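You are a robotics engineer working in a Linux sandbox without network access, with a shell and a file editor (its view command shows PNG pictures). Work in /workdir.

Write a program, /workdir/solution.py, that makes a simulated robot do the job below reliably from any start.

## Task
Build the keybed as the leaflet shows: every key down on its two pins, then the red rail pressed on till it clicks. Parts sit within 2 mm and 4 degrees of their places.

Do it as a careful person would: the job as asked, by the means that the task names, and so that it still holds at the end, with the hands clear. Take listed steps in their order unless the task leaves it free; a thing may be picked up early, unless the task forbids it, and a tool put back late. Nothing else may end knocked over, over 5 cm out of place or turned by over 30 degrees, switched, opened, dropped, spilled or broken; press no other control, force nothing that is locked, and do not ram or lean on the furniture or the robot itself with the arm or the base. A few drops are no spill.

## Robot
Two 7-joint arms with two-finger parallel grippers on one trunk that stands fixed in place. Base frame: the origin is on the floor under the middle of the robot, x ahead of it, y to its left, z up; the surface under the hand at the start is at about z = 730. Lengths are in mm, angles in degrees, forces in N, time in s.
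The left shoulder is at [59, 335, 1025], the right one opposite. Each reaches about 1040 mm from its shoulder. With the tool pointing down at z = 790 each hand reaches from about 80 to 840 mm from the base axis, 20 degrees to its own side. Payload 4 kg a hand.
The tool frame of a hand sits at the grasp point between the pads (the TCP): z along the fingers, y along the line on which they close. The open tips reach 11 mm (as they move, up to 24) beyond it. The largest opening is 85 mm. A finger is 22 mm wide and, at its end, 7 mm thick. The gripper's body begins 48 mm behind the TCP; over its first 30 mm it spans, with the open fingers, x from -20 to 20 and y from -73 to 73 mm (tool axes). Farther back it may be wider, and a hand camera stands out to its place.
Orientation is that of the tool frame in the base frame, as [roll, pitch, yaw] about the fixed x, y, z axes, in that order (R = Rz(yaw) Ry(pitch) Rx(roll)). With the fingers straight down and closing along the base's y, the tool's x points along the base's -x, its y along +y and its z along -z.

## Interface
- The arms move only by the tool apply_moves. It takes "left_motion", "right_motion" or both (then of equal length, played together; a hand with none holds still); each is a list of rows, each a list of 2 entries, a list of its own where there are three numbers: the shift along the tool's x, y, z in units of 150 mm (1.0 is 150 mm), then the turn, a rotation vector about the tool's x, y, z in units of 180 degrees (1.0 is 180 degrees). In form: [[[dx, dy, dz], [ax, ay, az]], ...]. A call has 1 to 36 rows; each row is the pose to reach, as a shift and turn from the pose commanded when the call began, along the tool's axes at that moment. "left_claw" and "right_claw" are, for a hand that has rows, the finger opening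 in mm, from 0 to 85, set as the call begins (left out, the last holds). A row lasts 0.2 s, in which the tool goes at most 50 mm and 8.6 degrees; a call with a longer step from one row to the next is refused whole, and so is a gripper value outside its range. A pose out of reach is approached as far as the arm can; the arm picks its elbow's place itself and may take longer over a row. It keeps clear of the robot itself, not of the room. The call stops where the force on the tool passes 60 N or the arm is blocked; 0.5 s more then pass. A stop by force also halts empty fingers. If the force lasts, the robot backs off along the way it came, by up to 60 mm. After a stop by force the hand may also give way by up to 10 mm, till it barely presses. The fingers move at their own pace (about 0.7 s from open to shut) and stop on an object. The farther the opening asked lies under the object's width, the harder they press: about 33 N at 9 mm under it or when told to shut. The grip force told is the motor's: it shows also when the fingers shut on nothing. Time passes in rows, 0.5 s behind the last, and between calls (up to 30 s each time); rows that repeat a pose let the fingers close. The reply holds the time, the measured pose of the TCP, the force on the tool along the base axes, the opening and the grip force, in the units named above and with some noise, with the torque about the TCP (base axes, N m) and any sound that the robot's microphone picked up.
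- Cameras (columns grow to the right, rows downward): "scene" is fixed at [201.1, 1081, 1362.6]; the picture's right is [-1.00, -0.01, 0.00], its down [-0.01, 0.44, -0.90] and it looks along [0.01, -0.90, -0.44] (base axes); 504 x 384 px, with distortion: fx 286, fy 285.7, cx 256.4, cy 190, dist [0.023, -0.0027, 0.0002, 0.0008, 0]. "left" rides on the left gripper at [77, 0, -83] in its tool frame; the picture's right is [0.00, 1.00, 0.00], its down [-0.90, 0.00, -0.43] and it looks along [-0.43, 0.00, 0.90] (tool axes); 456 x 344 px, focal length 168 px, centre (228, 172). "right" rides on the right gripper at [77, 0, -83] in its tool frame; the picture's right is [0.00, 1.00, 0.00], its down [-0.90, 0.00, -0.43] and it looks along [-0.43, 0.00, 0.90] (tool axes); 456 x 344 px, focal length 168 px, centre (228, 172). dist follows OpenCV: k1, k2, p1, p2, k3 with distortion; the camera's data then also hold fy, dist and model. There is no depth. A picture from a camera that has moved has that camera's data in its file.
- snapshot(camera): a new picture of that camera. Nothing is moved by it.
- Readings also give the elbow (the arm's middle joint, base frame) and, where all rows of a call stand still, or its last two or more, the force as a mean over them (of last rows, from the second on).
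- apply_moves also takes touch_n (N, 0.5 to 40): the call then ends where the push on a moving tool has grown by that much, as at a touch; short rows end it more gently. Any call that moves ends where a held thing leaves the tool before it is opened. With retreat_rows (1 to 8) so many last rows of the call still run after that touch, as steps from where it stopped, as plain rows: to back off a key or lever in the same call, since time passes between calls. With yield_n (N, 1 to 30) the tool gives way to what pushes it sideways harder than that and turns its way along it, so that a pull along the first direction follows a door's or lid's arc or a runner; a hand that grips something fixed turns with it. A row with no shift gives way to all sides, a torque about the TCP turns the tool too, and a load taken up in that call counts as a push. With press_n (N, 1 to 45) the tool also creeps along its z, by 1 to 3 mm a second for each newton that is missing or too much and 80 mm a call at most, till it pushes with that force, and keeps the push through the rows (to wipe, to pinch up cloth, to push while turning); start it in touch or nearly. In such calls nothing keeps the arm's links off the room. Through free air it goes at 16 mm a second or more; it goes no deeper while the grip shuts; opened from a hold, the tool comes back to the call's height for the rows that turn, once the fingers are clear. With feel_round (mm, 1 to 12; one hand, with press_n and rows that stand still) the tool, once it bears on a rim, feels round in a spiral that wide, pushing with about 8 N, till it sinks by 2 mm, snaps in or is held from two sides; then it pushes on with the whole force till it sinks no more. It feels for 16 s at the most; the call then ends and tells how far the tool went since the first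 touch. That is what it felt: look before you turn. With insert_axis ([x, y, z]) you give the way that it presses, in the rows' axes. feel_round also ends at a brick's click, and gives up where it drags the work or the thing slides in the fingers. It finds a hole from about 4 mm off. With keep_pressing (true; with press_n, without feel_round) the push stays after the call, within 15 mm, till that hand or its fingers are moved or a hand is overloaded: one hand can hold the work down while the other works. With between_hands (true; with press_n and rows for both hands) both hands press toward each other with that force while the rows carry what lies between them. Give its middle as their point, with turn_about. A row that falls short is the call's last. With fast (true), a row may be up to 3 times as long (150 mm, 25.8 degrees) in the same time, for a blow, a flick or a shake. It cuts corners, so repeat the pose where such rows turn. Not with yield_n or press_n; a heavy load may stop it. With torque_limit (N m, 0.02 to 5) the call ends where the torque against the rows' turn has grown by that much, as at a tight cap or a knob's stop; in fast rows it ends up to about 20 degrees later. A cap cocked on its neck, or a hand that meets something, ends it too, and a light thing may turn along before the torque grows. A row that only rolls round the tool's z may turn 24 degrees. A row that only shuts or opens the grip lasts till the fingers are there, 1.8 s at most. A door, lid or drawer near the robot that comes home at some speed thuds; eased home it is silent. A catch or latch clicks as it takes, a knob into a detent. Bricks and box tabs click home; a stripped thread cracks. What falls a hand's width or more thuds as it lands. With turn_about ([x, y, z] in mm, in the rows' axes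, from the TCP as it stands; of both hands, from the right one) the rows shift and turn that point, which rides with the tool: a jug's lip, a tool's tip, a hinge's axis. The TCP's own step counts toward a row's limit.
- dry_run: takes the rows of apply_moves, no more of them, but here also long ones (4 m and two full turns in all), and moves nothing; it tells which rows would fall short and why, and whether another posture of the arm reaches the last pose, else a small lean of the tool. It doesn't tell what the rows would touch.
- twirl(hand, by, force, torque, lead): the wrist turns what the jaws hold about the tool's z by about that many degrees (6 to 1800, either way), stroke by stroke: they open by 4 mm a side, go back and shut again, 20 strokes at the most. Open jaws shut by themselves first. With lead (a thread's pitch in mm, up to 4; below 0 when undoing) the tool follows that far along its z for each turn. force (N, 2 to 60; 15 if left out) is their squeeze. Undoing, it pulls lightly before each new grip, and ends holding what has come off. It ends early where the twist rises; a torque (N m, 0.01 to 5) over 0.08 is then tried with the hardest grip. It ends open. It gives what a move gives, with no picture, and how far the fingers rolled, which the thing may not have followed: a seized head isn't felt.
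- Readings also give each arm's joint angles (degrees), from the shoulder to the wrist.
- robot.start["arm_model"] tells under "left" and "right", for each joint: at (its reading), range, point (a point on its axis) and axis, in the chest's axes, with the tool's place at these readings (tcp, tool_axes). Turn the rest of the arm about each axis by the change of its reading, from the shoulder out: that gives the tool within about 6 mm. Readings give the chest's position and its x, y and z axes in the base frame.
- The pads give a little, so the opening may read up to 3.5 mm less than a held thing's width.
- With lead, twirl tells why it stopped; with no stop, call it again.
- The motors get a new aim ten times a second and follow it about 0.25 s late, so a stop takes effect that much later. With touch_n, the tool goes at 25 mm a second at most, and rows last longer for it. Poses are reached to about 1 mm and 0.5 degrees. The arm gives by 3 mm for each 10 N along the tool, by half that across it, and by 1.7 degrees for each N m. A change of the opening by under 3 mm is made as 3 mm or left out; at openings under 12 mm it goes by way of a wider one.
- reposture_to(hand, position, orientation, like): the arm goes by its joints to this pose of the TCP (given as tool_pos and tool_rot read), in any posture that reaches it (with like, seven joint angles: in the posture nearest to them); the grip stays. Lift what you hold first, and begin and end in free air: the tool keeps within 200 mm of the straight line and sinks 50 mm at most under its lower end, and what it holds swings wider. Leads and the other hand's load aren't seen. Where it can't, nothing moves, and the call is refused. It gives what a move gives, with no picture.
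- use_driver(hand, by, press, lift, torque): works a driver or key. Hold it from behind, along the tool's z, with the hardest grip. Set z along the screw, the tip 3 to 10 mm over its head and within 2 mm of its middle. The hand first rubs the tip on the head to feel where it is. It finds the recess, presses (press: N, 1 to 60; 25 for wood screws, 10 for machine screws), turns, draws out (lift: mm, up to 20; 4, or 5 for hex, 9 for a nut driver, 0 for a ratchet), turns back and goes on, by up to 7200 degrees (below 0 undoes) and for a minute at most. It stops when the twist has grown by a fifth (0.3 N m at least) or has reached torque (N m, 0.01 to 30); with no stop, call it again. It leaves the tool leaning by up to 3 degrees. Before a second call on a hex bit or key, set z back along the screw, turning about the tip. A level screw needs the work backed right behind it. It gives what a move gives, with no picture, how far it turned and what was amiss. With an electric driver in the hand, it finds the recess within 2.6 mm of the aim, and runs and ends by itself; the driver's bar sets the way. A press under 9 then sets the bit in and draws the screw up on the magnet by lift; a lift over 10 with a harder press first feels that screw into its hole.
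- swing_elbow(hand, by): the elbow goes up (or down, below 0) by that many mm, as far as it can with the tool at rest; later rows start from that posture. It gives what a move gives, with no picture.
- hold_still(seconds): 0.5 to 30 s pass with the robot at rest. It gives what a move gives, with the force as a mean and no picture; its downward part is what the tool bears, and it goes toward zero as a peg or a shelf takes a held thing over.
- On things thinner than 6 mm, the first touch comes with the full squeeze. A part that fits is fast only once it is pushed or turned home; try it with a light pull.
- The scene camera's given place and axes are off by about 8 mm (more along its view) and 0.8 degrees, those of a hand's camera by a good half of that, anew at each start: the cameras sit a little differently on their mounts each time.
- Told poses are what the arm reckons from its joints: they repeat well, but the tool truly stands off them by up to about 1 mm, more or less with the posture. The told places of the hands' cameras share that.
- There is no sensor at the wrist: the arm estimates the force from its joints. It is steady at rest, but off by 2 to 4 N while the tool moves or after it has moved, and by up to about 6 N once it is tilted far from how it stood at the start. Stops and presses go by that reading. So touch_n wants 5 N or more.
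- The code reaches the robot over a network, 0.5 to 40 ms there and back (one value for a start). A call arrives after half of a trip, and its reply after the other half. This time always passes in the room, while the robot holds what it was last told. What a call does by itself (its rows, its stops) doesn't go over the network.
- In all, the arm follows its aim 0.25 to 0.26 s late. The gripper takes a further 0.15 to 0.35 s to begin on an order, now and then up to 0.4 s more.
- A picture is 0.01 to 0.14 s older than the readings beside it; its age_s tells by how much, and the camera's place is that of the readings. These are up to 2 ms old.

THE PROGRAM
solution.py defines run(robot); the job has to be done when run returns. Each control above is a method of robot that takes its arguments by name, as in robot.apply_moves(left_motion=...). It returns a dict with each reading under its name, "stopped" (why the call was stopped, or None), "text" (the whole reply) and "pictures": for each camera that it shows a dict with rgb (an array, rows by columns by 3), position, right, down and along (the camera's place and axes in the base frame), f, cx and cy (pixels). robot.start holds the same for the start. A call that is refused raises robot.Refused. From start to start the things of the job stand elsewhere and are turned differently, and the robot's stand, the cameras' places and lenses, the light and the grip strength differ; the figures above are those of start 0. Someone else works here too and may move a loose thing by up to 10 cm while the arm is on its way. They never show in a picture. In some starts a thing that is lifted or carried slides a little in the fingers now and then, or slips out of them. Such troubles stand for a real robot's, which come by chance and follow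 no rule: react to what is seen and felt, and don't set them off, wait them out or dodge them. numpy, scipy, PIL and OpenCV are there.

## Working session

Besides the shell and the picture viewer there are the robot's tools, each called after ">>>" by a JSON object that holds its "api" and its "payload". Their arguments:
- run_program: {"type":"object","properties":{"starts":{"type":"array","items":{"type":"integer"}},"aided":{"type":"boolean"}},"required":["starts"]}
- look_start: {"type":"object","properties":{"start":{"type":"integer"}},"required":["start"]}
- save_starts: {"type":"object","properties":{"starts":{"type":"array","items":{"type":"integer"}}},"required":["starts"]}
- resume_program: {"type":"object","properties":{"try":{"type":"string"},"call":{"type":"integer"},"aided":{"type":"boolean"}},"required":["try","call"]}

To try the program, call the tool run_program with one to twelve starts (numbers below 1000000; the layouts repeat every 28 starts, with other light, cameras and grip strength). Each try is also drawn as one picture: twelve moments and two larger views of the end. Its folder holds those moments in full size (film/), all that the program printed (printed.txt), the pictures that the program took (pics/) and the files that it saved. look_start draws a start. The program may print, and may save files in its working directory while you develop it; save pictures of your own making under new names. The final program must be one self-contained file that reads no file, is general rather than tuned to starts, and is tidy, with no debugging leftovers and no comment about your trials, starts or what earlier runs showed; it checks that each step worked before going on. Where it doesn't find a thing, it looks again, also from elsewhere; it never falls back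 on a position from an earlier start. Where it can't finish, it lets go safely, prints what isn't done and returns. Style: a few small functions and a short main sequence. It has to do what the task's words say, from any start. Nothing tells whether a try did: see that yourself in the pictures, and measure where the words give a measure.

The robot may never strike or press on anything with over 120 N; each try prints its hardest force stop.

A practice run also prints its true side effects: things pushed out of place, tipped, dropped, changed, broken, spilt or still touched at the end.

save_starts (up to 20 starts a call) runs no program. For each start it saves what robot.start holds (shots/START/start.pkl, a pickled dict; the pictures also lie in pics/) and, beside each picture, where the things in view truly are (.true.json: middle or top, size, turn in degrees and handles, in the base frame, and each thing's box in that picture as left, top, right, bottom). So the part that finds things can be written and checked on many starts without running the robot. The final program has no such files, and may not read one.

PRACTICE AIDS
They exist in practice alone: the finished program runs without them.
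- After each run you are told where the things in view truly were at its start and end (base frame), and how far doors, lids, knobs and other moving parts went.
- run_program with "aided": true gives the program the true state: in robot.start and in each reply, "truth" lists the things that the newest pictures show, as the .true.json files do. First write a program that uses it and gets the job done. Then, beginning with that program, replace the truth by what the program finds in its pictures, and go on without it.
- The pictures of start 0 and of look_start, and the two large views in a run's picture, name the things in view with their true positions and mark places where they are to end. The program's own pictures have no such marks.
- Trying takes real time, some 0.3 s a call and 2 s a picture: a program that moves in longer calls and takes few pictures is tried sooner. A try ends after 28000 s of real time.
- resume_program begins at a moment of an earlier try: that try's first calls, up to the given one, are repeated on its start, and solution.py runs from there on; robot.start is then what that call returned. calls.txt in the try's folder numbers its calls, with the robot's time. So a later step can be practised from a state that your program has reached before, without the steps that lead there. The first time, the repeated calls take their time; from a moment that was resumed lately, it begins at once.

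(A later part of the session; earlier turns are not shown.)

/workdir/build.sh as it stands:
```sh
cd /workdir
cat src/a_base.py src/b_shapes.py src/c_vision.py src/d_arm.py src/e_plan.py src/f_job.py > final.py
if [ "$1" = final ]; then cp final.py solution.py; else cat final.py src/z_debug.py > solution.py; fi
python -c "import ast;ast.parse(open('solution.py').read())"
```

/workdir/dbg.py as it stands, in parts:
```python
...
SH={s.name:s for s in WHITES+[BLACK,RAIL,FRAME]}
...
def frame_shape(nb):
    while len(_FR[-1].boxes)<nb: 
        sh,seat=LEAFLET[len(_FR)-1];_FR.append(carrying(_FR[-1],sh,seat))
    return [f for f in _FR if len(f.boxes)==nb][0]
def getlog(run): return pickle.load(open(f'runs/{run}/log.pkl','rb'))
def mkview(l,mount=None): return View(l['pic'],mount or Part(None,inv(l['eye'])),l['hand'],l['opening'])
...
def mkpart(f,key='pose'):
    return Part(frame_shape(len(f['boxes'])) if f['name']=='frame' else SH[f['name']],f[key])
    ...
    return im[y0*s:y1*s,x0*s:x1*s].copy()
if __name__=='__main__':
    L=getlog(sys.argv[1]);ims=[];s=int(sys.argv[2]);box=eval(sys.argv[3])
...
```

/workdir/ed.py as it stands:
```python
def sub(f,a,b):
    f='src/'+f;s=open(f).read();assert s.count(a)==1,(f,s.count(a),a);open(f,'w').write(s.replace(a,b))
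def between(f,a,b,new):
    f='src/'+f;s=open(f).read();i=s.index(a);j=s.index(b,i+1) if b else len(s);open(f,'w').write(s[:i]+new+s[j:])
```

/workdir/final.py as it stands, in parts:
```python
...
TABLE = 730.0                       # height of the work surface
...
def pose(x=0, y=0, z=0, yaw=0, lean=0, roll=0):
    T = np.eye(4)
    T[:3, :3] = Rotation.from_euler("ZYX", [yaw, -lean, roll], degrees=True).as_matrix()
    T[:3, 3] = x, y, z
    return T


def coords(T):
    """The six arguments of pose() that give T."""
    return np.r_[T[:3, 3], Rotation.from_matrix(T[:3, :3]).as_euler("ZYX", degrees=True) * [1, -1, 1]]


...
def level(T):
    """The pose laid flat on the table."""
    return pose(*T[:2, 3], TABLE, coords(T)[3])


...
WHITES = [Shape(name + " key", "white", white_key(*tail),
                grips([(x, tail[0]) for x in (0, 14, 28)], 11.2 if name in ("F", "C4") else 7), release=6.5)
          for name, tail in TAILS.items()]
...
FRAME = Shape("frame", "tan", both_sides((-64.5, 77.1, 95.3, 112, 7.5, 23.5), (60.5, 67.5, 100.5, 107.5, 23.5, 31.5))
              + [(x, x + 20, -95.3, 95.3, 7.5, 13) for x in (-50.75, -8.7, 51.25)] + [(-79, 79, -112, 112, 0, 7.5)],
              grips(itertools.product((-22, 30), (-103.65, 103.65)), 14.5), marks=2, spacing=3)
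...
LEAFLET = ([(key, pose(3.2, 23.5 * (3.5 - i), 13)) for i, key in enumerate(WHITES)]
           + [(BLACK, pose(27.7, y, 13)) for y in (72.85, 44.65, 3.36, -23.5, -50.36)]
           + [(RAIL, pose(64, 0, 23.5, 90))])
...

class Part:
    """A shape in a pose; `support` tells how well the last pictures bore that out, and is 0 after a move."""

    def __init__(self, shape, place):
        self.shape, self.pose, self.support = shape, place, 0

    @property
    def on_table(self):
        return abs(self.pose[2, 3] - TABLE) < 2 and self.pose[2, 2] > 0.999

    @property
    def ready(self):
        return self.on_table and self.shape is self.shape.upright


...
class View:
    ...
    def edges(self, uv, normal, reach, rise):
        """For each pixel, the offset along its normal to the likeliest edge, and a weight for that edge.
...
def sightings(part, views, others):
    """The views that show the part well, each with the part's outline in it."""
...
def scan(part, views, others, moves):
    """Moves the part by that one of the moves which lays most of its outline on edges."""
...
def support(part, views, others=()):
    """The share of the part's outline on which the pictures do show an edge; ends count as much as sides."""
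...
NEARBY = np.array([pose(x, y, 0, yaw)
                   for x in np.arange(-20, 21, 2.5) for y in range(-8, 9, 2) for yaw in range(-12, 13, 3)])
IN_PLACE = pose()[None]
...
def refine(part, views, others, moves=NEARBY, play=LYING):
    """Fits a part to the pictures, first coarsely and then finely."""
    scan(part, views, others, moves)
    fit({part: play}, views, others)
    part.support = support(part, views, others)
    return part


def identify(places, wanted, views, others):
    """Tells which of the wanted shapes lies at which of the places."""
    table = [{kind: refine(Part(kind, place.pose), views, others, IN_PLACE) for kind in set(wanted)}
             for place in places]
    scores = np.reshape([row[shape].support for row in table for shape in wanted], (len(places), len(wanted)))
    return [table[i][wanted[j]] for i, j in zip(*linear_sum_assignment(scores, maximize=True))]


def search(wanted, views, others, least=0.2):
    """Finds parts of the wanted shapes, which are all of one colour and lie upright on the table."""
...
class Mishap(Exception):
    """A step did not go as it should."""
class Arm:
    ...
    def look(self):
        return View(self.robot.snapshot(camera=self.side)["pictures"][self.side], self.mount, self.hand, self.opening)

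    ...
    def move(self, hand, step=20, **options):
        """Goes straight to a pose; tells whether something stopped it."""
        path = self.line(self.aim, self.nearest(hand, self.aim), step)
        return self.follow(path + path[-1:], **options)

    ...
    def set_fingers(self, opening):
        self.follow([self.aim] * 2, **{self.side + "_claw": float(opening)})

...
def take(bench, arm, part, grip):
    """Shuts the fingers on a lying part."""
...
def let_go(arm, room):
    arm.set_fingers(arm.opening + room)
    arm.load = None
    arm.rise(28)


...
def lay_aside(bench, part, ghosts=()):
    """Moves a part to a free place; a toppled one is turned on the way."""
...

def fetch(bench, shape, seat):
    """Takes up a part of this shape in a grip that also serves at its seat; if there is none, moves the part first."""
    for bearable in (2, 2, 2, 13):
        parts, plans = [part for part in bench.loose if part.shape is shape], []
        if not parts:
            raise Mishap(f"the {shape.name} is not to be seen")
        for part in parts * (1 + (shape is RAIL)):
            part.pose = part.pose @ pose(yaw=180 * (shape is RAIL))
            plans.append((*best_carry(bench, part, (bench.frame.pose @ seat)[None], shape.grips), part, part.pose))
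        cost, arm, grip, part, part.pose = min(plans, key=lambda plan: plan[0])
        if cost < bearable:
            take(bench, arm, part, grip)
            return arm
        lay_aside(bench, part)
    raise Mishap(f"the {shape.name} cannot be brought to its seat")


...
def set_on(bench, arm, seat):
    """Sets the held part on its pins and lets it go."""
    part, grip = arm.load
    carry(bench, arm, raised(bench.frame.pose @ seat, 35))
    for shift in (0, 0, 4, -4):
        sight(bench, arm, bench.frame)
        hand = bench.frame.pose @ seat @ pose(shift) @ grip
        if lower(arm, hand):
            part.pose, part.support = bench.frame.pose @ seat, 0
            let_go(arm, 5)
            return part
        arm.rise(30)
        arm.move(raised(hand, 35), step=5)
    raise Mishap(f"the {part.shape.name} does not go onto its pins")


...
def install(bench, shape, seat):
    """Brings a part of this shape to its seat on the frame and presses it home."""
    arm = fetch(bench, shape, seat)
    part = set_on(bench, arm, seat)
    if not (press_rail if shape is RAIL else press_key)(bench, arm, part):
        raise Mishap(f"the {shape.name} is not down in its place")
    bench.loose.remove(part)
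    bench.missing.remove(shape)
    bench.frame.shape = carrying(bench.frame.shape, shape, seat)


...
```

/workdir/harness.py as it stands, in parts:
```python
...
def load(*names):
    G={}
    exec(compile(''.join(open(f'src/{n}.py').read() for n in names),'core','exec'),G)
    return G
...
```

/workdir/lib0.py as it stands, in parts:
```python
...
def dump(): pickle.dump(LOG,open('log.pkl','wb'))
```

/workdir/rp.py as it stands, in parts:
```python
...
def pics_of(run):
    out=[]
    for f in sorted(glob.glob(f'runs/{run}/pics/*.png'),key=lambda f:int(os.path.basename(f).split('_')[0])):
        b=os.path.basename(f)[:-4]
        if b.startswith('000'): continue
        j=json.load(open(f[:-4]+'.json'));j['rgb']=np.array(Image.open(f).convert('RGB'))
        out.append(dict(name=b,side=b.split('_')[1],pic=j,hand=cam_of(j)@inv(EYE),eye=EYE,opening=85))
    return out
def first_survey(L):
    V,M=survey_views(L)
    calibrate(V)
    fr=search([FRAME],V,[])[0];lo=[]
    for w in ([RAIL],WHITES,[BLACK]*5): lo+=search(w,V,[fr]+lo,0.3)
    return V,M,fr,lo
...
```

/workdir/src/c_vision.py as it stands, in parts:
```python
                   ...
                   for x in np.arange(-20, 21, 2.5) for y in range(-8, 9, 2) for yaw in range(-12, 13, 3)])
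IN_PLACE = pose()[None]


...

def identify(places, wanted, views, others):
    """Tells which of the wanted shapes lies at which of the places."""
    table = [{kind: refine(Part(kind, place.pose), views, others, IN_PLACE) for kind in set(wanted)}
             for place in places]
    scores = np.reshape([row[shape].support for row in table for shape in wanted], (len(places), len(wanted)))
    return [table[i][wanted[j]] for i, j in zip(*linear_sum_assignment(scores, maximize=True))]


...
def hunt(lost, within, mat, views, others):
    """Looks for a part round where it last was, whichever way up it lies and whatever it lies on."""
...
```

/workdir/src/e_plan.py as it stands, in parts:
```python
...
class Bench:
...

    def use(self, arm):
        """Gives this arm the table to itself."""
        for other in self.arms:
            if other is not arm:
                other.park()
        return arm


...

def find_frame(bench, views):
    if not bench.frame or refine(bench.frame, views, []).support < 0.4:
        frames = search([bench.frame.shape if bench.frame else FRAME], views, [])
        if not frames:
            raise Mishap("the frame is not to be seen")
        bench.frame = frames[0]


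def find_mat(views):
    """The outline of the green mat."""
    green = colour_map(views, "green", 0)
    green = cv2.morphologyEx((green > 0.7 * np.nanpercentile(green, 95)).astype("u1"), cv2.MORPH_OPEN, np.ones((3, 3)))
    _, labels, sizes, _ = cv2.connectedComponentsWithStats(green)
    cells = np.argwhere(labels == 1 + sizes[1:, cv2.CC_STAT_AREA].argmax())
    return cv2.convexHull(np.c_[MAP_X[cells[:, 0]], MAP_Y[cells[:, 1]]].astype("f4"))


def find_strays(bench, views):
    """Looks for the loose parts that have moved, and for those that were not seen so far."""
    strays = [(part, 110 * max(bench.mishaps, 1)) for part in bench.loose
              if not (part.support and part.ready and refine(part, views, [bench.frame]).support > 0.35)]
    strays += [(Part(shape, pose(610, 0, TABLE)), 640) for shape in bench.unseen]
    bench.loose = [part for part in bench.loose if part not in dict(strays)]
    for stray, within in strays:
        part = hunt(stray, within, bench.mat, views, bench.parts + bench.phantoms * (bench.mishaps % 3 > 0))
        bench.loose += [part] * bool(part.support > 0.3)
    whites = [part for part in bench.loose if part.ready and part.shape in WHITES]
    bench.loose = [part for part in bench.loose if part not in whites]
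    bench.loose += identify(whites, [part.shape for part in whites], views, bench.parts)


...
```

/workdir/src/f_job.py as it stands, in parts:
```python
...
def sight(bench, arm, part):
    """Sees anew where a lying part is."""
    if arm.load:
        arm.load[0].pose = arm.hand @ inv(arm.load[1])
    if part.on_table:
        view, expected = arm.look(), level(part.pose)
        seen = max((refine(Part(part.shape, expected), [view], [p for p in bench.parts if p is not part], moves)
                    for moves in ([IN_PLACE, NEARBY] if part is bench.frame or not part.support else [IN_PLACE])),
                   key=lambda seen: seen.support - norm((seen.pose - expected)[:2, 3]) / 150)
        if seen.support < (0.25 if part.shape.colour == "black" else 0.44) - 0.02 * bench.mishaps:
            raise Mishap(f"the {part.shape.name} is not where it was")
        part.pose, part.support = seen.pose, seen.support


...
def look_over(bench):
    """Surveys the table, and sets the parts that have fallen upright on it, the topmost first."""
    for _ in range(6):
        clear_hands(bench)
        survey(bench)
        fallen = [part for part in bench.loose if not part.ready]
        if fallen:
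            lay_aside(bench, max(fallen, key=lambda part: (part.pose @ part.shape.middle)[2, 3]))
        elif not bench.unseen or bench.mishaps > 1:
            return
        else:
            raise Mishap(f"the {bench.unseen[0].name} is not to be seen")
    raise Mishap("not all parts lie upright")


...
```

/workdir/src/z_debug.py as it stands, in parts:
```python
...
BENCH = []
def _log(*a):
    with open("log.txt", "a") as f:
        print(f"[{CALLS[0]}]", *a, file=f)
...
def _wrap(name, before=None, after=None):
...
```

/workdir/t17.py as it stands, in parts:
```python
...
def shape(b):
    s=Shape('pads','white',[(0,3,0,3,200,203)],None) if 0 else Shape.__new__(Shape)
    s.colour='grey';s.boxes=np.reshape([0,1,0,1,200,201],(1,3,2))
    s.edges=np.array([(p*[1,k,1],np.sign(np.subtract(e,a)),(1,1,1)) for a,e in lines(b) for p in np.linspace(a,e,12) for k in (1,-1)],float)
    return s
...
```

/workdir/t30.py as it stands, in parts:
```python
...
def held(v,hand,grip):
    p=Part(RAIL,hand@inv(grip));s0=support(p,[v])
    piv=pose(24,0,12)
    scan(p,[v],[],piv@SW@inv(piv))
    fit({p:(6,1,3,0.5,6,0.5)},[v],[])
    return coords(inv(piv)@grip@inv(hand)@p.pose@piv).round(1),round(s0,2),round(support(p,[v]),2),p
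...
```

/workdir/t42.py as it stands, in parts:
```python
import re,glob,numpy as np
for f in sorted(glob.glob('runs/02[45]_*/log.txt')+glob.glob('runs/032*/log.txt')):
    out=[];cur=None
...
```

```bash
cd /workdir && cat > t45.py <<'E'
from dbg import *
def both(part, views, others=()):
    hits, counts = np.zeros(2), np.array([6.0, 1.5]) * len(views)
    for view, _, along, uv, normal in sightings(part, views, others):
        offset, weight = view.edges(uv, normal, 2, part.shape.colour == "white")
        hits += np.bincount(along[:, 0] == 0, weight * np.exp(-(offset / 0.7) ** 2), 2)
        counts += np.bincount(along[:, 0] == 0, minlength=2)
    return hits/counts
if __name__=='__main__':
  rng=np.random.default_rng(0);T=[];F=[]
  for run in sorted(glob.glob('runs/032*')+glob.glob('runs/025*'))[int(sys.argv[1])::2]:
    L=getlog(run[5:])
    for l in L:
        f=[f for f in l['fits'] if f['name']=='frame']
        if not f: continue
        f=max(f,key=lambda f:f['support'])
        if f['support']<0.44: continue
        v=mkview(l);p=mkpart(f);nb=len(f['boxes']);b=both(p,[v]);T.append((nb,*b))
        if nb<=11 or rng.random()<0.1:
          for k in range(6):
            r=rng.uniform(10,50);a=rng.uniform(0,7);e=p.pose@pose(r*np.cos(a),r*np.sin(a),0,rng.normal()*3*(k%2))
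            q=refine(Part(p.shape,e),[v],[],NEARBY)
            if norm((q.pose-p.pose)[:2,3])>2: F.append((nb,*both(q,[v]),*coords(inv(p.pose)@q.pose)[:2]))
  pickle.dump((T,F),open(f'fr{sys.argv[1]}.pkl','wb'))
E
(timeout 570 python t45.py 0 & timeout 570 python t45.py 1; wait); python - <<'E'
import pickle,numpy as np
T,F=[np.vstack(x) for x in zip(*[pickle.load(open(f'/workdir/fr{i}.pkl','rb')) for i in (0,1)])]
for nm,f in (('mean',lambda X:X[:,1:3].mean(1)),('geo',lambda X:np.sqrt(X[:,1]*X[:,2])),('min',lambda X:X[:,1:3].min(1))):
  for lab,sel in (('empty',lambda X:X[:,0]<=11),('keys',lambda X:X[:,0]>11)):
    print(nm,lab,'true',sel(T).sum(),np.percentile(f(T[sel(T)]),[0,1,5,50]).round(2),'false',sel(F).sum(),np.percentile(f(F[sel(F)]),[50,90,97,100]).round(2))
print(F[np.argsort(-np.sqrt(F[:,1]*F[:,2]))[:12]].round(2))
E
```

```text
mean empty true 62 [0.47 0.48 0.52 0.65] false 308 [0.41 0.54 0.58 0.61]
mean keys true 287 [0.29 0.39 0.45 0.59] false 125 [0.3  0.42 0.46 0.52]
geo empty true 62 [0.44 0.45 0.51 0.65] false 308 [0.39 0.52 0.57 0.61]
geo keys true 287 [0.28 0.38 0.42 0.58] false 125 [0.29 0.39 0.42 0.5 ]
min empty true 62 [0.32 0.33 0.47 0.6 ] false 308 [0.33 0.46 0.51 0.54]
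min keys true 287 [0.22 0.25 0.32 0.51] false 125 [0.24 0.34 0.38 0.43]
[[ 8.000e+00  6.900e-01  5.400e-01 -2.003e+01 -1.000e-02]
 [ 8.000e+00  5.200e-01  6.800e-01  0.000e+00 -1.660e+01]
 [ 8.000e+00  5.400e-01  6.300e-01  1.000e-02 -1.685e+01]
 [ 8.000e+00  5.400e-01  6.300e-01  1.000e-02 -1.685e+01]
 [ 8.000e+00  7.600e-01  4.400e-01  2.004e+01  4.000e-02]
 [ 8.000e+00  4.800e-01  7.000e-01  0.000e+00  1.679e+01]
 [ 8.000e+00  7.600e-01  4.400e-01  2.004e+01  4.000e-02]
 [ 8.000e+00  4.800e-01  7.000e-01  0.000e+00  1.679e+01]
 [ 8.000e+00  6.900e-01  4.800e-01  2.013e+01 -4.000e-02]
 [ 8.000e+00  5.100e-01  6.400e-01  1.000e-02  1.680e+01]
 [ 8.000e+00  4.700e-01  6.900e-01  1.000e-02  1.672e+01]
 [ 1.100e+01  7.000e-01  4.500e-01  2.000e+01 -1.000e-02]]
```

```bash
cd /workdir && cat > t46.py <<'E'
from dbg import *
import time
SW=[np.array([pose(*(s*np.eye(2)[a]),0,yaw) for s in np.arange(-100,101,1.5) for yaw in range(-9,10,3)]) for a in (0,1)]
def rival(p,views):
    r=Part(p.shape,p.pose)
    for m in SW*2: scan(r,views,[],m)
    return refine(r,views,[],IN_PLACE)
rng=np.random.default_rng(0);T=[];F=[]
for run in sorted(glob.glob('runs/032*')+glob.glob('runs/025*'))[int(sys.argv[1])::2]:
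    L=getlog(run[5:])
    for l in L:
        f=[f for f in l['fits'] if f['name']=='frame']
        if not f: continue
        f=max(f,key=lambda f:f['support'])
        if f['support']<0.44: continue
        v=mkview(l);p=mkpart(f);nb=len(f['boxes']);p.support=support(p,[v])
        t=time.time();r=rival(p,[v]);T.append((nb,p.support,r.support,norm((r.pose-p.pose)[:2,3]),time.time()-t))
        if nb<=11 or rng.random()<0.1:
          for k in range(6):
            d=rng.uniform(10,[50,100][k>2]);a=rng.uniform(0,7);e=p.pose@pose(d*np.cos(a),d*np.sin(a),0,rng.normal()*3*(k%2))
            q=refine(Part(p.shape,e),[v],[],NEARBY)
            if norm((q.pose-p.pose)[:2,3])>2 and q.support>0.4:
                r=rival(q,[v]);F.append((nb,q.support,r.support,norm((r.pose-q.pose)[:2,3]),norm((r.pose-p.pose)[:2,3]),*coords(inv(p.pose)@q.pose)[[0,1,3]]))
    pickle.dump((T,F),open(f'fr{sys.argv[1]}.pkl','wb'))
E
(timeout 570 python t46.py 0 & timeout 570 python t46.py 1; wait); cat > t47.py <<'E'
import pickle,numpy as np
np.set_printoptions(suppress=True)
T,F=[np.vstack(x) for x in zip(*[pickle.load(open(f'/workdir/fr{i}.pkl','rb')) for i in (0,1)])]
print(len(T),'time',T[:,4].mean());print(T[T[:,3]>2].round(2)[:20])
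ok=(F[:,3]>3)&(F[:,2]>F[:,1]);print(len(F),ok.sum(),(F[:,4]<2).sum());print(F[~ok].round(2)[:30])
E
python t47.py
```

```text
349 time 0.5858117167792553
[[47.    0.29  0.27 12.73  0.95]
 [47.    0.45  0.42  8.92  1.37]
 [47.    0.45  0.39 10.33  0.92]
 [47.    0.39  0.41  8.35  0.79]]
129 125 122
[[  8.     0.45   0.45   0.01  32.83  -0.01 -32.83  -0.02]
 [  8.     0.53   0.53   0.02  16.97   0.   -16.98  -0.02]
 [  8.     0.43   0.43   0.    33.29   0.02 -33.29  -0.02]
 [  8.     0.51   0.51   0.02  40.35  40.34  -0.08  -0.04]]
```

```bash
cd /workdir && cat > t48.py <<'E'
from rp import *
out={}
runs=sorted(glob.glob('runs/032*')+glob.glob('runs/02[45]*')+glob.glob('runs/033*')+glob.glob('runs/026*'))
for run in runs[int(sys.argv[1])::2]:
    run=run[5:]
    if os.path.exists(f'runs/{run}/log.pkl'):
        L=getlog(run);st=L[0]['after'];M={k:Part(None,p) for k,p in st['mounts'].items()}
        V=[mkview(l,M[l['side']]) for l in L[:20]];fr=Part(FRAME,st['frame'][1]);lo=[Part(SH[q[0]],q[2]) for q in st['loose']]
    else:
        L=pics_of(run);V,M,fr,lo=first_survey(L)
    W=[next(p for p in lo if p.shape is k) for k in WHITES]
    tab=np.array([[refine(Part(k,p.pose),V,[fr],IN_PLACE).support for k in WHITES] for p in W])
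    out[run]=dict(tab=tab,mounts={k:m.pose for k,m in M.items()},frame=fr.pose,W=[p.pose for p in W],L=[{k:l[k] for k in('side','hand','eye','opening','pic')} for l in L[:20]])
pickle.dump(out,open(f'id{sys.argv[1]}.pkl','wb'))
E
(python t48.py 0 & python t48.py 1; wait); cat > t49.py <<'E'
import pickle,numpy as np,itertools
D={**pickle.load(open('id0.pkl','rb')),**pickle.load(open('id1.pkl','rb'))};N='C3 D E F G A B C4'.split()
T=np.array([d['tab'] for d in D.values()]);R=list(D);print(len(R))
for i,j in itertools.combinations(range(8),2):
    m=T[:,i,i]+T[:,j,j]-T[:,i,j]-T[:,j,i]
    if m.min()<0.25: print(N[i],N[j],np.sort(m)[:7].round(3),np.median(m).round(3),[R[k][4:] for k in m.argsort()[:3]])
E
python t49.py; python - <<'E'
import re,glob,collections
C=collections.defaultdict(collections.Counter)
for f in sorted(glob.glob('/workdir/runs/*/log.txt')):
    cur=None
    for l in open(f):
        m=re.match(r'\[(\d+)\] take (\w+) (.*) at (\[.*\]) grip (\[.*\])',l)
        if m: cur=m.group(3)[:2].strip()
        m=re.search(r"follow (\w+) .*_claw': 0.0\}.* open (\S+)",l)
        if m and cur:
            C['wide' if cur in('C3','D','E') else 'narrow' if cur in 'FGAB' else 'o'][float(m.group(2))]+=1;cur=None
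for k in('wide','narrow'): print(k,sorted(C[k].items()))
E
```

```text
Still running in the background as job /tmp/bash_jobs.1000/29a09dd95357 (pid 10589).
```

```bash
cd /workdir && sleep 100; cat /tmp/bash_jobs.1000/29a09dd95357/stdout; cat ed.py; grep -n "missing" src/*.py mkres.py summ.py | cut -c1-160
```

```text
def sub(f,a,b):
    f='src/'+f;s=open(f).read();assert s.count(a)==1,(f,s.count(a),a);open(f,'w').write(s.replace(a,b))
def between(f,a,b,new):
    f='src/'+f;s=open(f).read();i=s.index(a);j=s.index(b,i+1) if b else len(s);open(f,'w').write(s[:i]+new+s[j:])
src/e_plan.py:20:        self.frame, self.loose, self.phantoms, self.missing = None, [], [], [shape for shape, _ in LEAFLET]
src/e_plan.py:29:        return list((Counter(self.missing) - Counter(part.shape.upright for part in self.loose)).elements())
src/f_job.py:250:    bench.missing.remove(shape)
src/f_job.py:304:        print("Not done:", ", ".join(shape.name for shape in bench.missing))
src/z_debug.py:14:    return dict(frame=b.frame and (len(b.frame.shape.boxes), b.frame.pose), missing=[s.name for s in b.missing], mat=b.mat, wall=b.wall,
mkres.py:24:        b.frame.shape=carrying(b.frame.shape,sh,seat);b.missing.remove(sh)
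```

```bash
cd /workdir && sleep 60; cat /tmp/bash_jobs.1000/29a09dd95357/stdout; cat /tmp/bash_jobs.1000/29a09dd95357/stderr; ls /tmp/bash_jobs.1000/29a09dd95357; ls id*.pkl
```

```text
pid
stderr
stdout
waiterls: cannot access 'id*.pkl': No such file or directory
```

```bash
cd /workdir && python - <<'E'
from ed import *
sub('c_vision.py','''IN_PLACE = pose()[None]
''','''SWEEPS = np.array([[pose(*way * length, 0, yaw) for length in np.arange(-100, 101, 1.5) for yaw in range(-9, 10, 3)]
                   for way in np.eye(2)])
IN_PLACE = pose()[None]
''')
sub('c_vision.py','''def identify(places, wanted, views, others):''','''def has_rival(part, views, others):
    """Whether the part fits better a long slide away; the frame also matches one strip or one cheek off its place."""
    rival = Part(part.shape, part.pose)
    for moves in [*SWEEPS] * 2:
        scan(rival, views, others, moves)
    return refine(rival, views, others, IN_PLACE).support > part.support + 0.04


def identify(places, wanted, views, others):''')
sub('e_plan.py','''    def use(self, arm):''','''    def seat(self, shape):
        """Where the next part of this shape is to sit."""
        return self.frame.pose @ next(seat for kind, seat in LEAFLET[-len(self.missing):] if kind is shape)

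    def in_seat(self, part):
        """Whether this is the part whose turn it is, and it has already dropped into its seat."""
        off = inv(self.seat(self.missing[0])) @ part.pose
        return part.shape is self.missing[0] and norm(off[:3, 3]) < 4 and abs(off[0, 0]) > 0.998

    def use(self, arm):''')
between('e_plan.py','def find_frame','def find_mat','''def find_frame(bench, views):
    known = [refine(bench.frame, views, [])] if bench.frame else []
    frames = [frame for frame in known + search([known[0].shape if known else FRAME], views, []) if frame.support > 0.2]
    if not frames:
        raise Mishap("the frame is not to be seen")
    bench.frame = max(frames, key=lambda frame: frame.support)


''')
sub('e_plan.py','''[(Part(shape, pose(610, 0, TABLE)), 640) for shape in bench.unseen]''','''[(Part(shape, bench.seat(shape)), 999) for shape in bench.unseen]''')
between('f_job.py','''        view, expected = arm.look(), level(part.pose)''','''        part.pose, part.support = seen.pose''','''        views, others, expected = [arm.look()], [other for other in bench.parts if other is not part], level(part.pose)
        seen = max((refine(Part(part.shape, expected), views, others, moves)
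                    for moves in ([IN_PLACE, NEARBY] if part is bench.frame or not part.support else [IN_PLACE])),
                   key=lambda seen: seen.support - norm((seen.pose - expected)[:2, 3]) / 150)
        if (seen.support < (0.25 if part.shape.colour == "black" else 0.44) - 0.02 * bench.mishaps
                or (part is bench.frame and has_rival(seen, views, others))):
            raise Mishap(f"the {part.shape.name} is not where it was")
''')
sub('f_job.py','''fallen = [part for part in bench.loose if not part.ready]''','''fallen = [part for part in bench.loose if not (part.ready or bench.in_seat(part))]''')
E
cat > t50.py <<'E'
from rp import *
L=pics_of('033_start431');Mp,fp,lo=pickle.load(open('s431.pkl','rb'));M={k:Part(None,p) for k,p in Mp.items()}
S=[i for i in range(80,len(L)-19) if all(L[i+k]['side']=='left' for k in range(10)) and all(L[i+10+k]['side']=='right' for k in range(10))];print(S)
fr=Part(frame_shape(8+21),pose(682.5,8.4,730,-9.9));loose=[Part(SH[n],p) for n,p in lo if n in('black key','rail')]
mat=find_mat([mkview(l,M[l['side']]) for l in L[:20]])
for i in S[:int(sys.argv[1])]:
    V=[mkview(l,M[l['side']]) for l in L[i:i+20]]
    refine(fr,V,[]);seat=fr.pose@LEAFLET[7][1]
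    r=hunt(Part(WHITES[7],seat),220,mat,V,[fr]+loose)
    print(i,round(fr.support,2),'plain',round(support(Part(WHITES[7],seat),V,[fr]),2),'hunt',coords(inv(seat)@r.pose).round(1).tolist(),coords(r.shape.turn)[5],round(r.support,2),flush=True)
E
timeout 500 python t50.py 9; cat /tmp/bash_jobs.1000/29a09dd95357/stdout
```

```text
[80, 100, 120, 140, 160, 180, 200, 220, 240]
80 0.53 plain 0.55 hunt [0.0, 0.6, 0.2, -0.2, 0.3, 2.2] 0.0 0.58
100 0.54 plain 0.53 hunt [-0.1, 1.1, 0.3, 0.0, 0.2, 3.2] 0.0 0.55
120 0.55 plain 0.52 hunt [-0.3, 0.7, -0.0, 0.0, 0.1, 2.3] 0.0 0.55
140 0.53 plain 0.56 hunt [-0.1, 0.5, -0.1, -0.1, 0.4, 2.5] 0.0 0.61
160 0.54 plain 0.57 hunt [-0.1, 0.3, -0.2, -0.2, 0.3, 2.2] 0.0 0.63
```

```bash
cd /workdir && cat /tmp/bash_jobs.1000/29a09dd95357/stdout /tmp/bash_jobs.1000/29a09dd95357/stderr
```

```text
56
C3 F [0.006 0.014 0.016 0.017 0.026 0.027 0.028] 0.052 ['start332', 'start431', 'start447']
C3 G [0.133 0.155 0.172 0.178 0.178 0.183 0.192] 0.269 ['start281', 'start282', 'start296']
C3 C4 [0.224 0.25  0.253 0.258 0.259 0.259 0.264] 0.316 ['start281', 'start291', 'start296']
D E [0.179 0.298 0.306 0.308 0.313 0.318 0.324] 0.399 ['start291', 'start283', 'start423']
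D G [0.031 0.047 0.06  0.062 0.069 0.071 0.082] 0.128 ['start291', 'start84', 'start423']
D A [0.032 0.047 0.068 0.074 0.078 0.089 0.095] 0.129 ['start291', 'start299', 'start443']
D B [0.208 0.276 0.302 0.312 0.319 0.32  0.326] 0.432 ['start291', 'start282', 'start283']
E A [0.116 0.159 0.179 0.182 0.199 0.2   0.203] 0.252 ['start291', 'start443', 'start296']
E B [0.001 0.006 0.015 0.019 0.02  0.021 0.023] 0.044 ['start296', 'start300', 'start84']
E C4 [0.196 0.208 0.216 0.242 0.259 0.263 0.269] 0.315 ['start291', 'start296', 'start281']
F G [0.188 0.195 0.214 0.219 0.222 0.223 0.224] 0.294 ['start107', 'start423', 'start431']
F C4 [0.24  0.248 0.26  0.261 0.267 0.273 0.275] 0.325 ['start332', 'start107', 'start106']
G A [0.143 0.181 0.197 0.204 0.21  0.212 0.214] 0.274 ['start291', 'start296', 'start84']
A B [0.136 0.177 0.193 0.195 0.196 0.197 0.197] 0.257 ['start291', 'start299', 'start296']
B C4 [0.191 0.196 0.197 0.234 0.243 0.254 0.264] 0.322 ['start106', 'start296', 'start291']
wide [(0.0, 1), (12.7, 47), (12.8, 82), (12.9, 107), (13.0, 6), (13.2, 1)]
narrow [(0.0, 4), (11.8, 9), (11.9, 99), (12.0, 141), (12.1, 59), (12.2, 11), (12.3, 1), (12.5, 1), (16.8, 4)]
```

```bash
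cd /workdir && python - <<'E'
from ed import *
between('b_shapes.py','class Part:','    @property','''class Part:
    """A shape in a pose; `support` tells how well the last pictures bore that out, and is 0 after a move.

    `likeness` is the support of each shape that it might have, `gauge` its width as the fingers measured it."""

    def __init__(self, shape, place):
        self.shape, self.pose, self.support, self.likeness, self.gauge = shape, place, 0, {}, None

''')
sub('c_vision.py','''    scores = np.reshape([row[shape].support''','''    for row in table:
        for part in row.values():
            part.likeness = {kind: row[kind].support for kind in row}
    scores = np.reshape([row[shape].support''')
sub('f_job.py','''def fetch(bench, shape, seat):''','''def confirm(bench, held, opening):
    """Some white keys differ only by a hair in width: names them anew, now that the fingers have measured one.

    Tells whether the held part keeps its name."""
    whites = [part for part in bench.loose if part.shape in WHITES]
    believed, shapes, held.gauge = held.shape, [part.shape for part in whites], opening
    if held in whites:
        scores = [[part.likeness[shape] - 0.15 * abs(shape.width - (part.gauge or shape.width)) for shape in shapes]
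                  for part in whites]
        for i, j in zip(*linear_sum_assignment(scores, maximize=True)):
            whites[i].shape = shapes[j]
    return held.shape is believed


def fetch(bench, shape, seat):''')
sub('f_job.py','''    for bearable in (2, 2, 2, 13):''','''    for bearable in (2, 2, 2, 13, 13):''')
sub('f_job.py','''        if cost < bearable:
            take(bench, arm, part, grip)
            return arm
        lay_aside(bench, part)
''','''        if cost > bearable:
            lay_aside(bench, part)
            continue
        take(bench, arm, part, grip)
        if confirm(bench, part, arm.opening):
            return arm
        part.support = 0
        let_go(arm, 5)
''')
sub('f_job.py','''            part.pose, part.support = bench.frame.pose @ seat, 0
            let_go(arm, 5)
            return part
''','''            let_go(arm, 5)
            return part
''')
sub('f_job.py','''    arm = fetch(bench, shape, seat)
    part = set_on(bench, arm, seat)
''','''    arm, part = bench.arms[0], next(filter(bench.in_seat, bench.loose), None)
    if not part:
        arm = fetch(bench, shape, seat)
        part = set_on(bench, arm, seat)
    part.pose, part.support = bench.frame.pose @ seat, 0
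''')
E
cat > src/y_hook.py <<'E'

# ======== TEST HOOKS
_survey2 = survey
def survey(b):
    first = not b.frame
    _survey2(b)
    if first:
        by = {p.shape: p for p in b.loose}
        for i, j in SWAPS:
            p, q, s, t = by[WHITES[i]], by[WHITES[j]], WHITES[i], WHITES[j]
            m = p.likeness[s] + q.likeness[t] - p.likeness[t] - q.likeness[s]
            p.likeness[t] += m + 0.02
            p.shape, q.shape = t, s
            _log("SWAPPED", s.name, t.name, m)
_wrap("confirm", None, lambda a, r: f"{a[1].shape.name} {a[2]} {r}")
_lower2 = lower
def lower(arm, hand):
    r = _lower2(arm, hand)
    n = len(LEAFLET) - len(BENCH[0].missing)
    if r and n in LOSE:
        LOSE.remove(n)
        arm.set_fingers(arm.opening + 5)
        raise Mishap("TEST lost in the seat")
    return r
SWAPS, LOSE = [(0, 3), (2, 6), (1, 4)], [3, 7, 10, 13]
E
sh build.sh && cat src/y_hook.py >> solution.py && awk 'length>120' final.py; python -c "import solution"
```

```text
(no output)
```

>>> {"api": "run_program", "payload": {"starts": [431,296], "aided": false}}

```text
start 431: the program ran to its end; ended at 2414 s after 1087 calls; force stops 0; side effects: none; picture: runs/034_start431/film.png
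truly, at the start (base frame, mm): keybed frame middle [711.0, -4.0, 747.0], turned -93.0 degrees; low c piano key middle [490.0, -47.0, 738.0], turned -91.0 degrees; black piano key middle [720.0, 170.0, 744.0], turned -57.0 degrees; d piano key middle [641.0, 237.0, 738.0], turned 11.0 degrees; black piano key middle [658.0, -184.0, 744.0], turned -50.0 degrees; e piano key middle [486.0, -169.0, 738.0], turned -89.0 degrees; f piano key middle [486.0, -273.0, 738.0], turned -84.0 degrees; black piano key middle [515.0, 312.0, 744.0], turned -12.0 degrees; g piano key middle [509.0, -212.0, 738.0], turned -93.0 degrees; black piano key middle [505.0, 236.0, 744.0], turned 87.0 degrees; a piano key middle [487.0, 177.0, 738.0], turned -71.0 degrees; black piano key middle [858.0, 252.0, 744.0], turned -78.0 degrees; b piano key middle [539.0, -102.0, 738.0], turned -103.0 degrees; high c piano key middle [507.0, 65.0, 738.0], turned 69.0 degrees; key rail middle [677.0, -310.0, 739.0], turned 153.0 degrees; brown mailer left inner wall middle [545.0, -401.0, 731.0], turned to -0.0 degrees (shut 90.0, open 0.0)
truly, at the end (base frame, mm): keybed frame middle [673.0, 17.0, 747.0], turned -91.0 degrees; low c piano key middle [678.0, 99.0, 751.0], turned -92.0 degrees; black piano key middle [702.0, 60.0, 757.0], turned -91.0 degrees; d piano key middle [678.0, 75.0, 751.0], turned -91.0 degrees; black piano key middle [700.0, -7.0, 757.0], turned -92.0 degrees; e piano key middle [678.0, 52.0, 751.0], turned -91.0 degrees; f piano key middle [676.0, 28.0, 751.0], turned -92.0 degrees; black piano key middle [701.0, 20.0, 757.0], turned -92.0 degrees; g piano key middle [676.0, 5.0, 751.0], turned -91.0 degrees; black piano key middle [703.0, 89.0, 757.0], turned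 -91.0 degrees; a piano key middle [676.0, -19.0, 751.0], turned -92.0 degrees; black piano key middle [699.0, -34.0, 757.0], turned -91.0 degrees; b piano key middle [675.0, -41.0, 751.0], turned -91.0 degrees; high c piano key middle [674.0, -65.0, 751.0], turned -92.0 degrees; key rail middle [737.0, 15.0, 763.0], turned -91.0 degrees; brown mailer left front ear middle [475.0, -474.0, 731.0], turned to -0.0 degrees (shut 90.0, open 0.0)
truly, parts that move: brown mailer left inner wall turns from 90 (shut) to 0 (open) degrees: -0 at the start, -0 to -0 on the way, -0 at the end; brown mailer left front ear turns from 90 (shut) to 0 (open) degrees: -0 at the start, -0 to -0 on the way, -0 at the end; brown mailer left back ear turns from 90 (shut) to 0 (open) degrees: 0 at the start, 0 to 0 on the way, 0 at the end; brown mailer left lid wing turns from 90 (shut) to 0 (open) degrees: 0 at the start, 0 to 0 on the way, 0 at the end; brown mailer left wall top turns from 90 (shut) to 0 (open) degrees: -0 at the start, -0 to -0 on the way, -0 at the end
Trying again: TEST lost in the seat
Trying again: the right arm did not arrive: stopped in row 12 (right hand): the held thing left the tool; the commanded pose is now the measured one
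Trying again: TEST lost in the seat
Trying again: TEST lost in the seat
Trying again: the black key is not in the fingers
Trying again: the frame is not where it was
Trying again: TEST lost in the seat

start 296: the program ran to its end; ended at 1656 s after 755 calls; force stops 0; side effects: none; picture: runs/034_start296/film.png
truly, at the start (base frame, mm): keybed frame middle [655.0, -35.0, 747.0], turned 3.0 degrees; low c piano key middle [450.0, -50.0, 738.0], turned -89.0 degrees; black piano key middle [413.0, 193.0, 744.0], turned -99.0 degrees; d piano key middle [520.0, 105.0, 738.0], turned -78.0 degrees; black piano key middle [727.0, -394.0, 744.0], turned 157.0 degrees; e piano key middle [646.0, -158.0, 738.0], turned 94.0 degrees; f piano key middle [440.0, 30.0, 738.0], turned -90.0 degrees; black piano key middle [421.0, 315.0, 744.0], turned 27.0 degrees; g piano key middle [457.0, -265.0, 738.0], turned 86.0 degrees; black piano key middle [761.0, 169.0, 744.0], turned -17.0 degrees; a piano key middle [710.0, 275.0, 738.0], turned 103.0 degrees; black piano key middle [684.0, 174.0, 744.0], turned 73.0 degrees; b piano key middle [642.0, -261.0, 738.0], turned 74.0 degrees; high c piano key middle [449.0, -172.0, 738.0], turned -132.0 degrees; key rail middle [473.0, -344.0, 739.0], turned 0.0 degrees; brown mailer left inner wall middle [495.0, -401.0, 731.0], turned to -0.0 degrees (shut 90.0, open 0.0)
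truly, at the end (base frame, mm): keybed frame middle [655.0, -35.0, 747.0], turned 3.0 degrees; low c piano key middle [573.0, -36.0, 751.0], turned 3.0 degrees; black piano key middle [581.0, -11.0, 757.0], turned 3.0 degrees; d piano key middle [597.0, -35.0, 751.0], turned 3.0 degrees; black piano key middle [677.0, -7.0, 757.0], turned 3.0 degrees; e piano key middle [620.0, -34.0, 751.0], turned 3.0 degrees; f piano key middle [643.0, -33.0, 751.0], turned 3.0 degrees; black piano key middle [651.0, -8.0, 757.0], turned 3.0 degrees; g piano key middle [667.0, -31.0, 751.0], turned 3.0 degrees; black piano key middle [704.0, -5.0, 757.0], turned 3.0 degrees; a piano key middle [689.0, -30.0, 751.0], turned 3.0 degrees; black piano key middle [609.0, -10.0, 757.0], turned 3.0 degrees; b piano key middle [714.0, -29.0, 751.0], turned 3.0 degrees; high c piano key middle [737.0, -28.0, 751.0], turned 3.0 degrees; key rail middle [652.0, 29.0, 763.0], turned -177.0 degrees; brown mailer left front ear middle [425.0, -474.0, 731.0], turned to -0.0 degrees (shut 90.0, open 0.0)
truly, parts that move: brown mailer left inner wall turns from 90 (shut) to 0 (open) degrees: -0 at the start, -0 to -0 on the way, -0 at the end; brown mailer left front ear turns from 90 (shut) to 0 (open) degrees: -0 at the start, -0 to -0 on the way, -0 at the end; brown mailer left lid wing turns from 90 (shut) to 0 (open) degrees: 0 at the start, 0 to 0 on the way, 0 at the end; brown mailer front wall turns from 90 (shut) to 0 (open) degrees: 0 at the start, 0 to 0 on the way, 0 at the end; brown mailer left back ear turns from 90 (shut) to 0 (open) degrees: 0 at the start, 0 to 0 on the way, 0 at the end
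Trying again: the E key is not where it was
Trying again: TEST lost in the seat
Trying again: TEST lost in the seat
Trying again: TEST lost in the seat
Trying again: the frame is not where it was
Trying again: the left arm did not arrive: stopped in row 11 (left hand): the held thing left the tool; the commanded pose is now the measured one
Trying again: TEST lost in the seat
```

```bash
cd /workdir && for r in 431 296; do echo == $r; grep -n "SWAPPED\|confirm.*False\|MISHAP\|hunt" runs/034_start$r/log.txt | cut -c1-190; grep -B5 "MISHAP the frame" runs/034_start$r/log.txt | cut -c1-200; done
```

```text
== 431
28:[50] SWAPPED C3 key F key 0.002831922502027795
29:[50] SWAPPED E key B key 0.033421654133350964
30:[50] SWAPPED D key G key 0.05691121730283438
62:[73] confirm F key 12.0 False 0s
98:[100] confirm G key 12.0 False 0s
134:[127] confirm B key 12.0 False 0s
181:[162] MISHAP TEST lost in the seat
209:[210] hunt B key from [539.0, -102.0, 730.0, -13.0, -0.0, -0.0] within 110: [539.0, -101.0, 730.0, -14.0, 0.0, -0.0] roll 0 support 0.53 54s
210:[210] hunt F key from [677.0, 28.0, 750.0, -1.0, 0.0, -0.0] within 110: [677.0, 28.0, 743.0, -2.0, 0.0, 0.0] roll 0 support 0.59 51s
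211:[210] hunt G key from [509.0, -211.0, 730.0, -2.0, -0.0, 0.0] within 110: [510.0, -212.0, 730.0, -2.0, 0.0, 0.0] roll 0 support 0.55 47s
307:[286] MISHAP the right arm did not arrive: stopped in row 12 (right hand): the held thing left the tool; the commanded pose is now the measured one
335:[334] hunt C4 key from [671.0, -61.0, 787.0, -5.0, 0.0, 0.0] within 110: [663.0, -76.0, 753.0, 3.0, -5.0, -39.0] roll 180 support 0.47 54s
371:[388] hunt C4 key from [693.0, -65.0, 753.0, 3.0, -5.0, -39.0] within 110: [663.0, -57.0, 757.0, 3.0, -5.0, 42.0] roll 90 support 0.50 58s
406:[439] hunt C4 key from [657.0, -89.0, 757.0, 3.0, -5.0, 42.0] within 110: [662.0, -75.0, 753.0, 4.0, -3.0, -26.0] roll 180 support 0.51 62s
441:[490] hunt C4 key from [656.0, -106.0, 753.0, 4.0, -3.0, -26.0] within 110: [662.0, -125.0, 730.0, 4.0, 0.0, 0.0] roll -90 support 0.50 62s
477:[545] hunt C4 key from [632.0, -136.0, 730.0, 4.0, 0.0, 0.0] within 110: [637.0, -136.0, 730.0, 3.0, -0.0, 0.0] roll -90 support 0.53 55s
527:[613] hunt C4 key from [590.0, -125.0, 730.0, 160.0, -0.0, 0.0] within 110: [591.0, -124.0, 730.0, 160.0, 0.0, 0.0] roll 0 support 0.53 52s
548:[627] MISHAP TEST lost in the seat
576:[675] hunt C4 key from [674.0, -65.0, 749.0, -2.0, -0.0, -0.0] within 220: [675.0, -64.0, 743.0, -2.0, 0.0, 1.0] roll 0 support 0.55 62s
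654:[732] MISHAP TEST lost in the seat
682:[780] hunt black key from [701.0, 19.0, 745.0, -2.0, 0.0, -0.0] within 110: [700.0, -34.0, 755.0, -2.0, -5.0, -2.0] roll 0 support 0.38 38s
692:[786] MISHAP the black key is not in the fingers
720:[834] hunt black key from [700.0, -33.0, 755.0, -1.0, -5.0, -2.0] within 220: [701.0, 19.0, 744.0, -0.0, 1.0, -1.0] roll 0 support 0.36 39s
810:[903] MISHAP the frame is not where it was
841:[954] hunt rail from [540.0, 50.0, 730.0, 100.0, -0.0, 0.0] within 110: [542.0, 43.0, 730.0, 100.0, -0.0, 0.0] roll 0 support 0.52 57s
865:[971] MISHAP TEST lost in the seat
893:[1020] hunt rail from [737.0, 15.0, 756.0, 88.0, -1.0, 0.0] within 220: [739.0, 15.0, 758.0, 89.0, -2.0, -4.0] roll 0 support 0.51 46s
929:[1074] hunt rail from [771.0, 15.0, 758.0, 89.0, -2.0, -4.0] within 220: [738.0, 15.0, 757.0, 89.0, -1.0, 3.0] roll 0 support 0.54 46s
[900] felt [-14.5, -1.3, 12.7, -1.0, -1.0, 0.2] 
[901]   follow right [738.5, 13.4, 830.4, -272.8, 29.2, 0.2] {} err [-0.4, -0.0, 0.0, 0.0, 0.1, -0.0] stop  F [0.1, -0.7, -3.7] open 24.0 
[902]   follow right [737.3, 27.3, 822.9, -271.7, 30.2, 0.0] {} err [0.2, -0.1, 0.1, -0.1, -0.0, -0.0] stop  F [1.4, -0.2, -1.4] open 24.0 
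[903]   refine view 255 frame moved [-1.1, 0.5, -0.0, 0.0, -0.0, 0.0] at [671.8, 17.7, 730.0, -1.7, -0.0, 0.0] support 0.43
[903]   refine view 255 frame moved [-1.1, 0.5, -0.0, 0.0, -0.0, 0.0] at [671.8, 17.7, 730.0, -1.7, -0.0, 0.0] support 0.43
[903] MISHAP the frame is not where it was
== 296
28:[50] SWAPPED C3 key F key 0.023047085083758523
29:[50] SWAPPED E key B key 0.022190720859515345
30:[50] SWAPPED D key G key 0.06003668215861968
42:[59] confirm F key 12.0 False 0s
79:[88] confirm G key 12.0 False 0s
113:[116] MISHAP the E key is not where it was
139:[162] hunt E key from [659.0, -276.0, 730.0, 151.0, -0.0, 0.0] within 110: [612.0, -321.0, 730.0, 155.0, -0.0, 0.0] roll 0 support 0.52 56s
140:[162] hunt G key from [457.0, -265.0, 730.0, 177.0, 0.0, -0.0] within 110: [458.0, -264.0, 730.0, 178.0, 0.0, 0.0] roll 0 support 0.45 52s
141:[162] hunt F key from [440.0, 29.0, 730.0, 0.0, 0.0, 0.0] within 110: [440.0, 30.0, 732.0, 0.0, -0.0, 2.0] roll 0 support 0.59 49s
187:[196] MISHAP TEST lost in the seat
215:[245] hunt F key from [644.0, -31.0, 750.0, 92.0, 0.0, 0.0] within 110: [642.0, -33.0, 742.0, 92.0, -0.0, 2.0] roll 0 support 0.38 49s
321:[330] MISHAP TEST lost in the seat
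349:[379] hunt C4 key from [738.0, -28.0, 749.0, 93.0, 0.0, 0.0] within 110: [736.0, -28.0, 744.0, 93.0, 0.0, 4.0] roll 0 support 0.56 53s
430:[447] MISHAP TEST lost in the seat
458:[496] hunt black key from [651.0, -7.0, 745.0, 93.0, -0.0, -0.0] within 110: [650.0, -9.0, 745.0, 92.0, -1.0, -0.0] roll 0 support 0.36 43s
481:[514] MISHAP the frame is not where it was
512:[566] hunt black key from [565.0, 75.0, 730.0, 20.0, -0.0, 0.0] within 110: [564.0, 74.0, 730.0, 20.0, 0.0, -0.0] roll 0 support 0.48 41s
566:[607] MISHAP the left arm did not arrive: stopped in row 11 (left hand): the held thing left the tool; the commanded pose is now the measured one
594:[655] hunt black key from [705.0, 151.0, 788.0, -5.0, 0.0, 0.0] within 110: [709.0, 167.0, 730.0, -17.0, -0.0, 0.0] roll 0 support 0.49 38s
646:[694] MISHAP TEST lost in the seat
674:[742] hunt rail from [652.0, 30.0, 755.0, -177.0, 1.0, -0.0] within 110: [651.0, 29.0, 757.0, -177.0, -1.0, -2.0] roll 0 support 0.50 44s
[511]   follow right [736.9, -373.6, 773.2, -112.2, 5.0, -0.0] {'right_claw': 0.0} err [0.2, -0.3, 0.2, -0.1, 0.0, 0.1] stop  F [0.0, 1.4, -1.2] open 11.2 
[511] confirm black key 11.2 True 0s
[513]   follow right [677.7, -28.8, 821.4, -267.3, 5.0, -0.0] {} err [0.5, 0.7, 1.1, 0.3, 0.3, -0.3] stop  F [-0.9, 0.2, -1.0] open 10.9 
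[514]   refine view 126 frame moved [1.0, -0.9, -0.0, 0.5, 0.0, -0.0] at [655.4, -34.6, 730.0, 93.1, 0.0, -0.0] support 0.38
[514]   refine view 126 frame moved [1.0, -0.9, -0.0, 0.4, 0.0, -0.0] at [655.4, -34.6, 730.0, 93.1, 0.0, -0.0] support 0.38
[514] MISHAP the frame is not where it was
```

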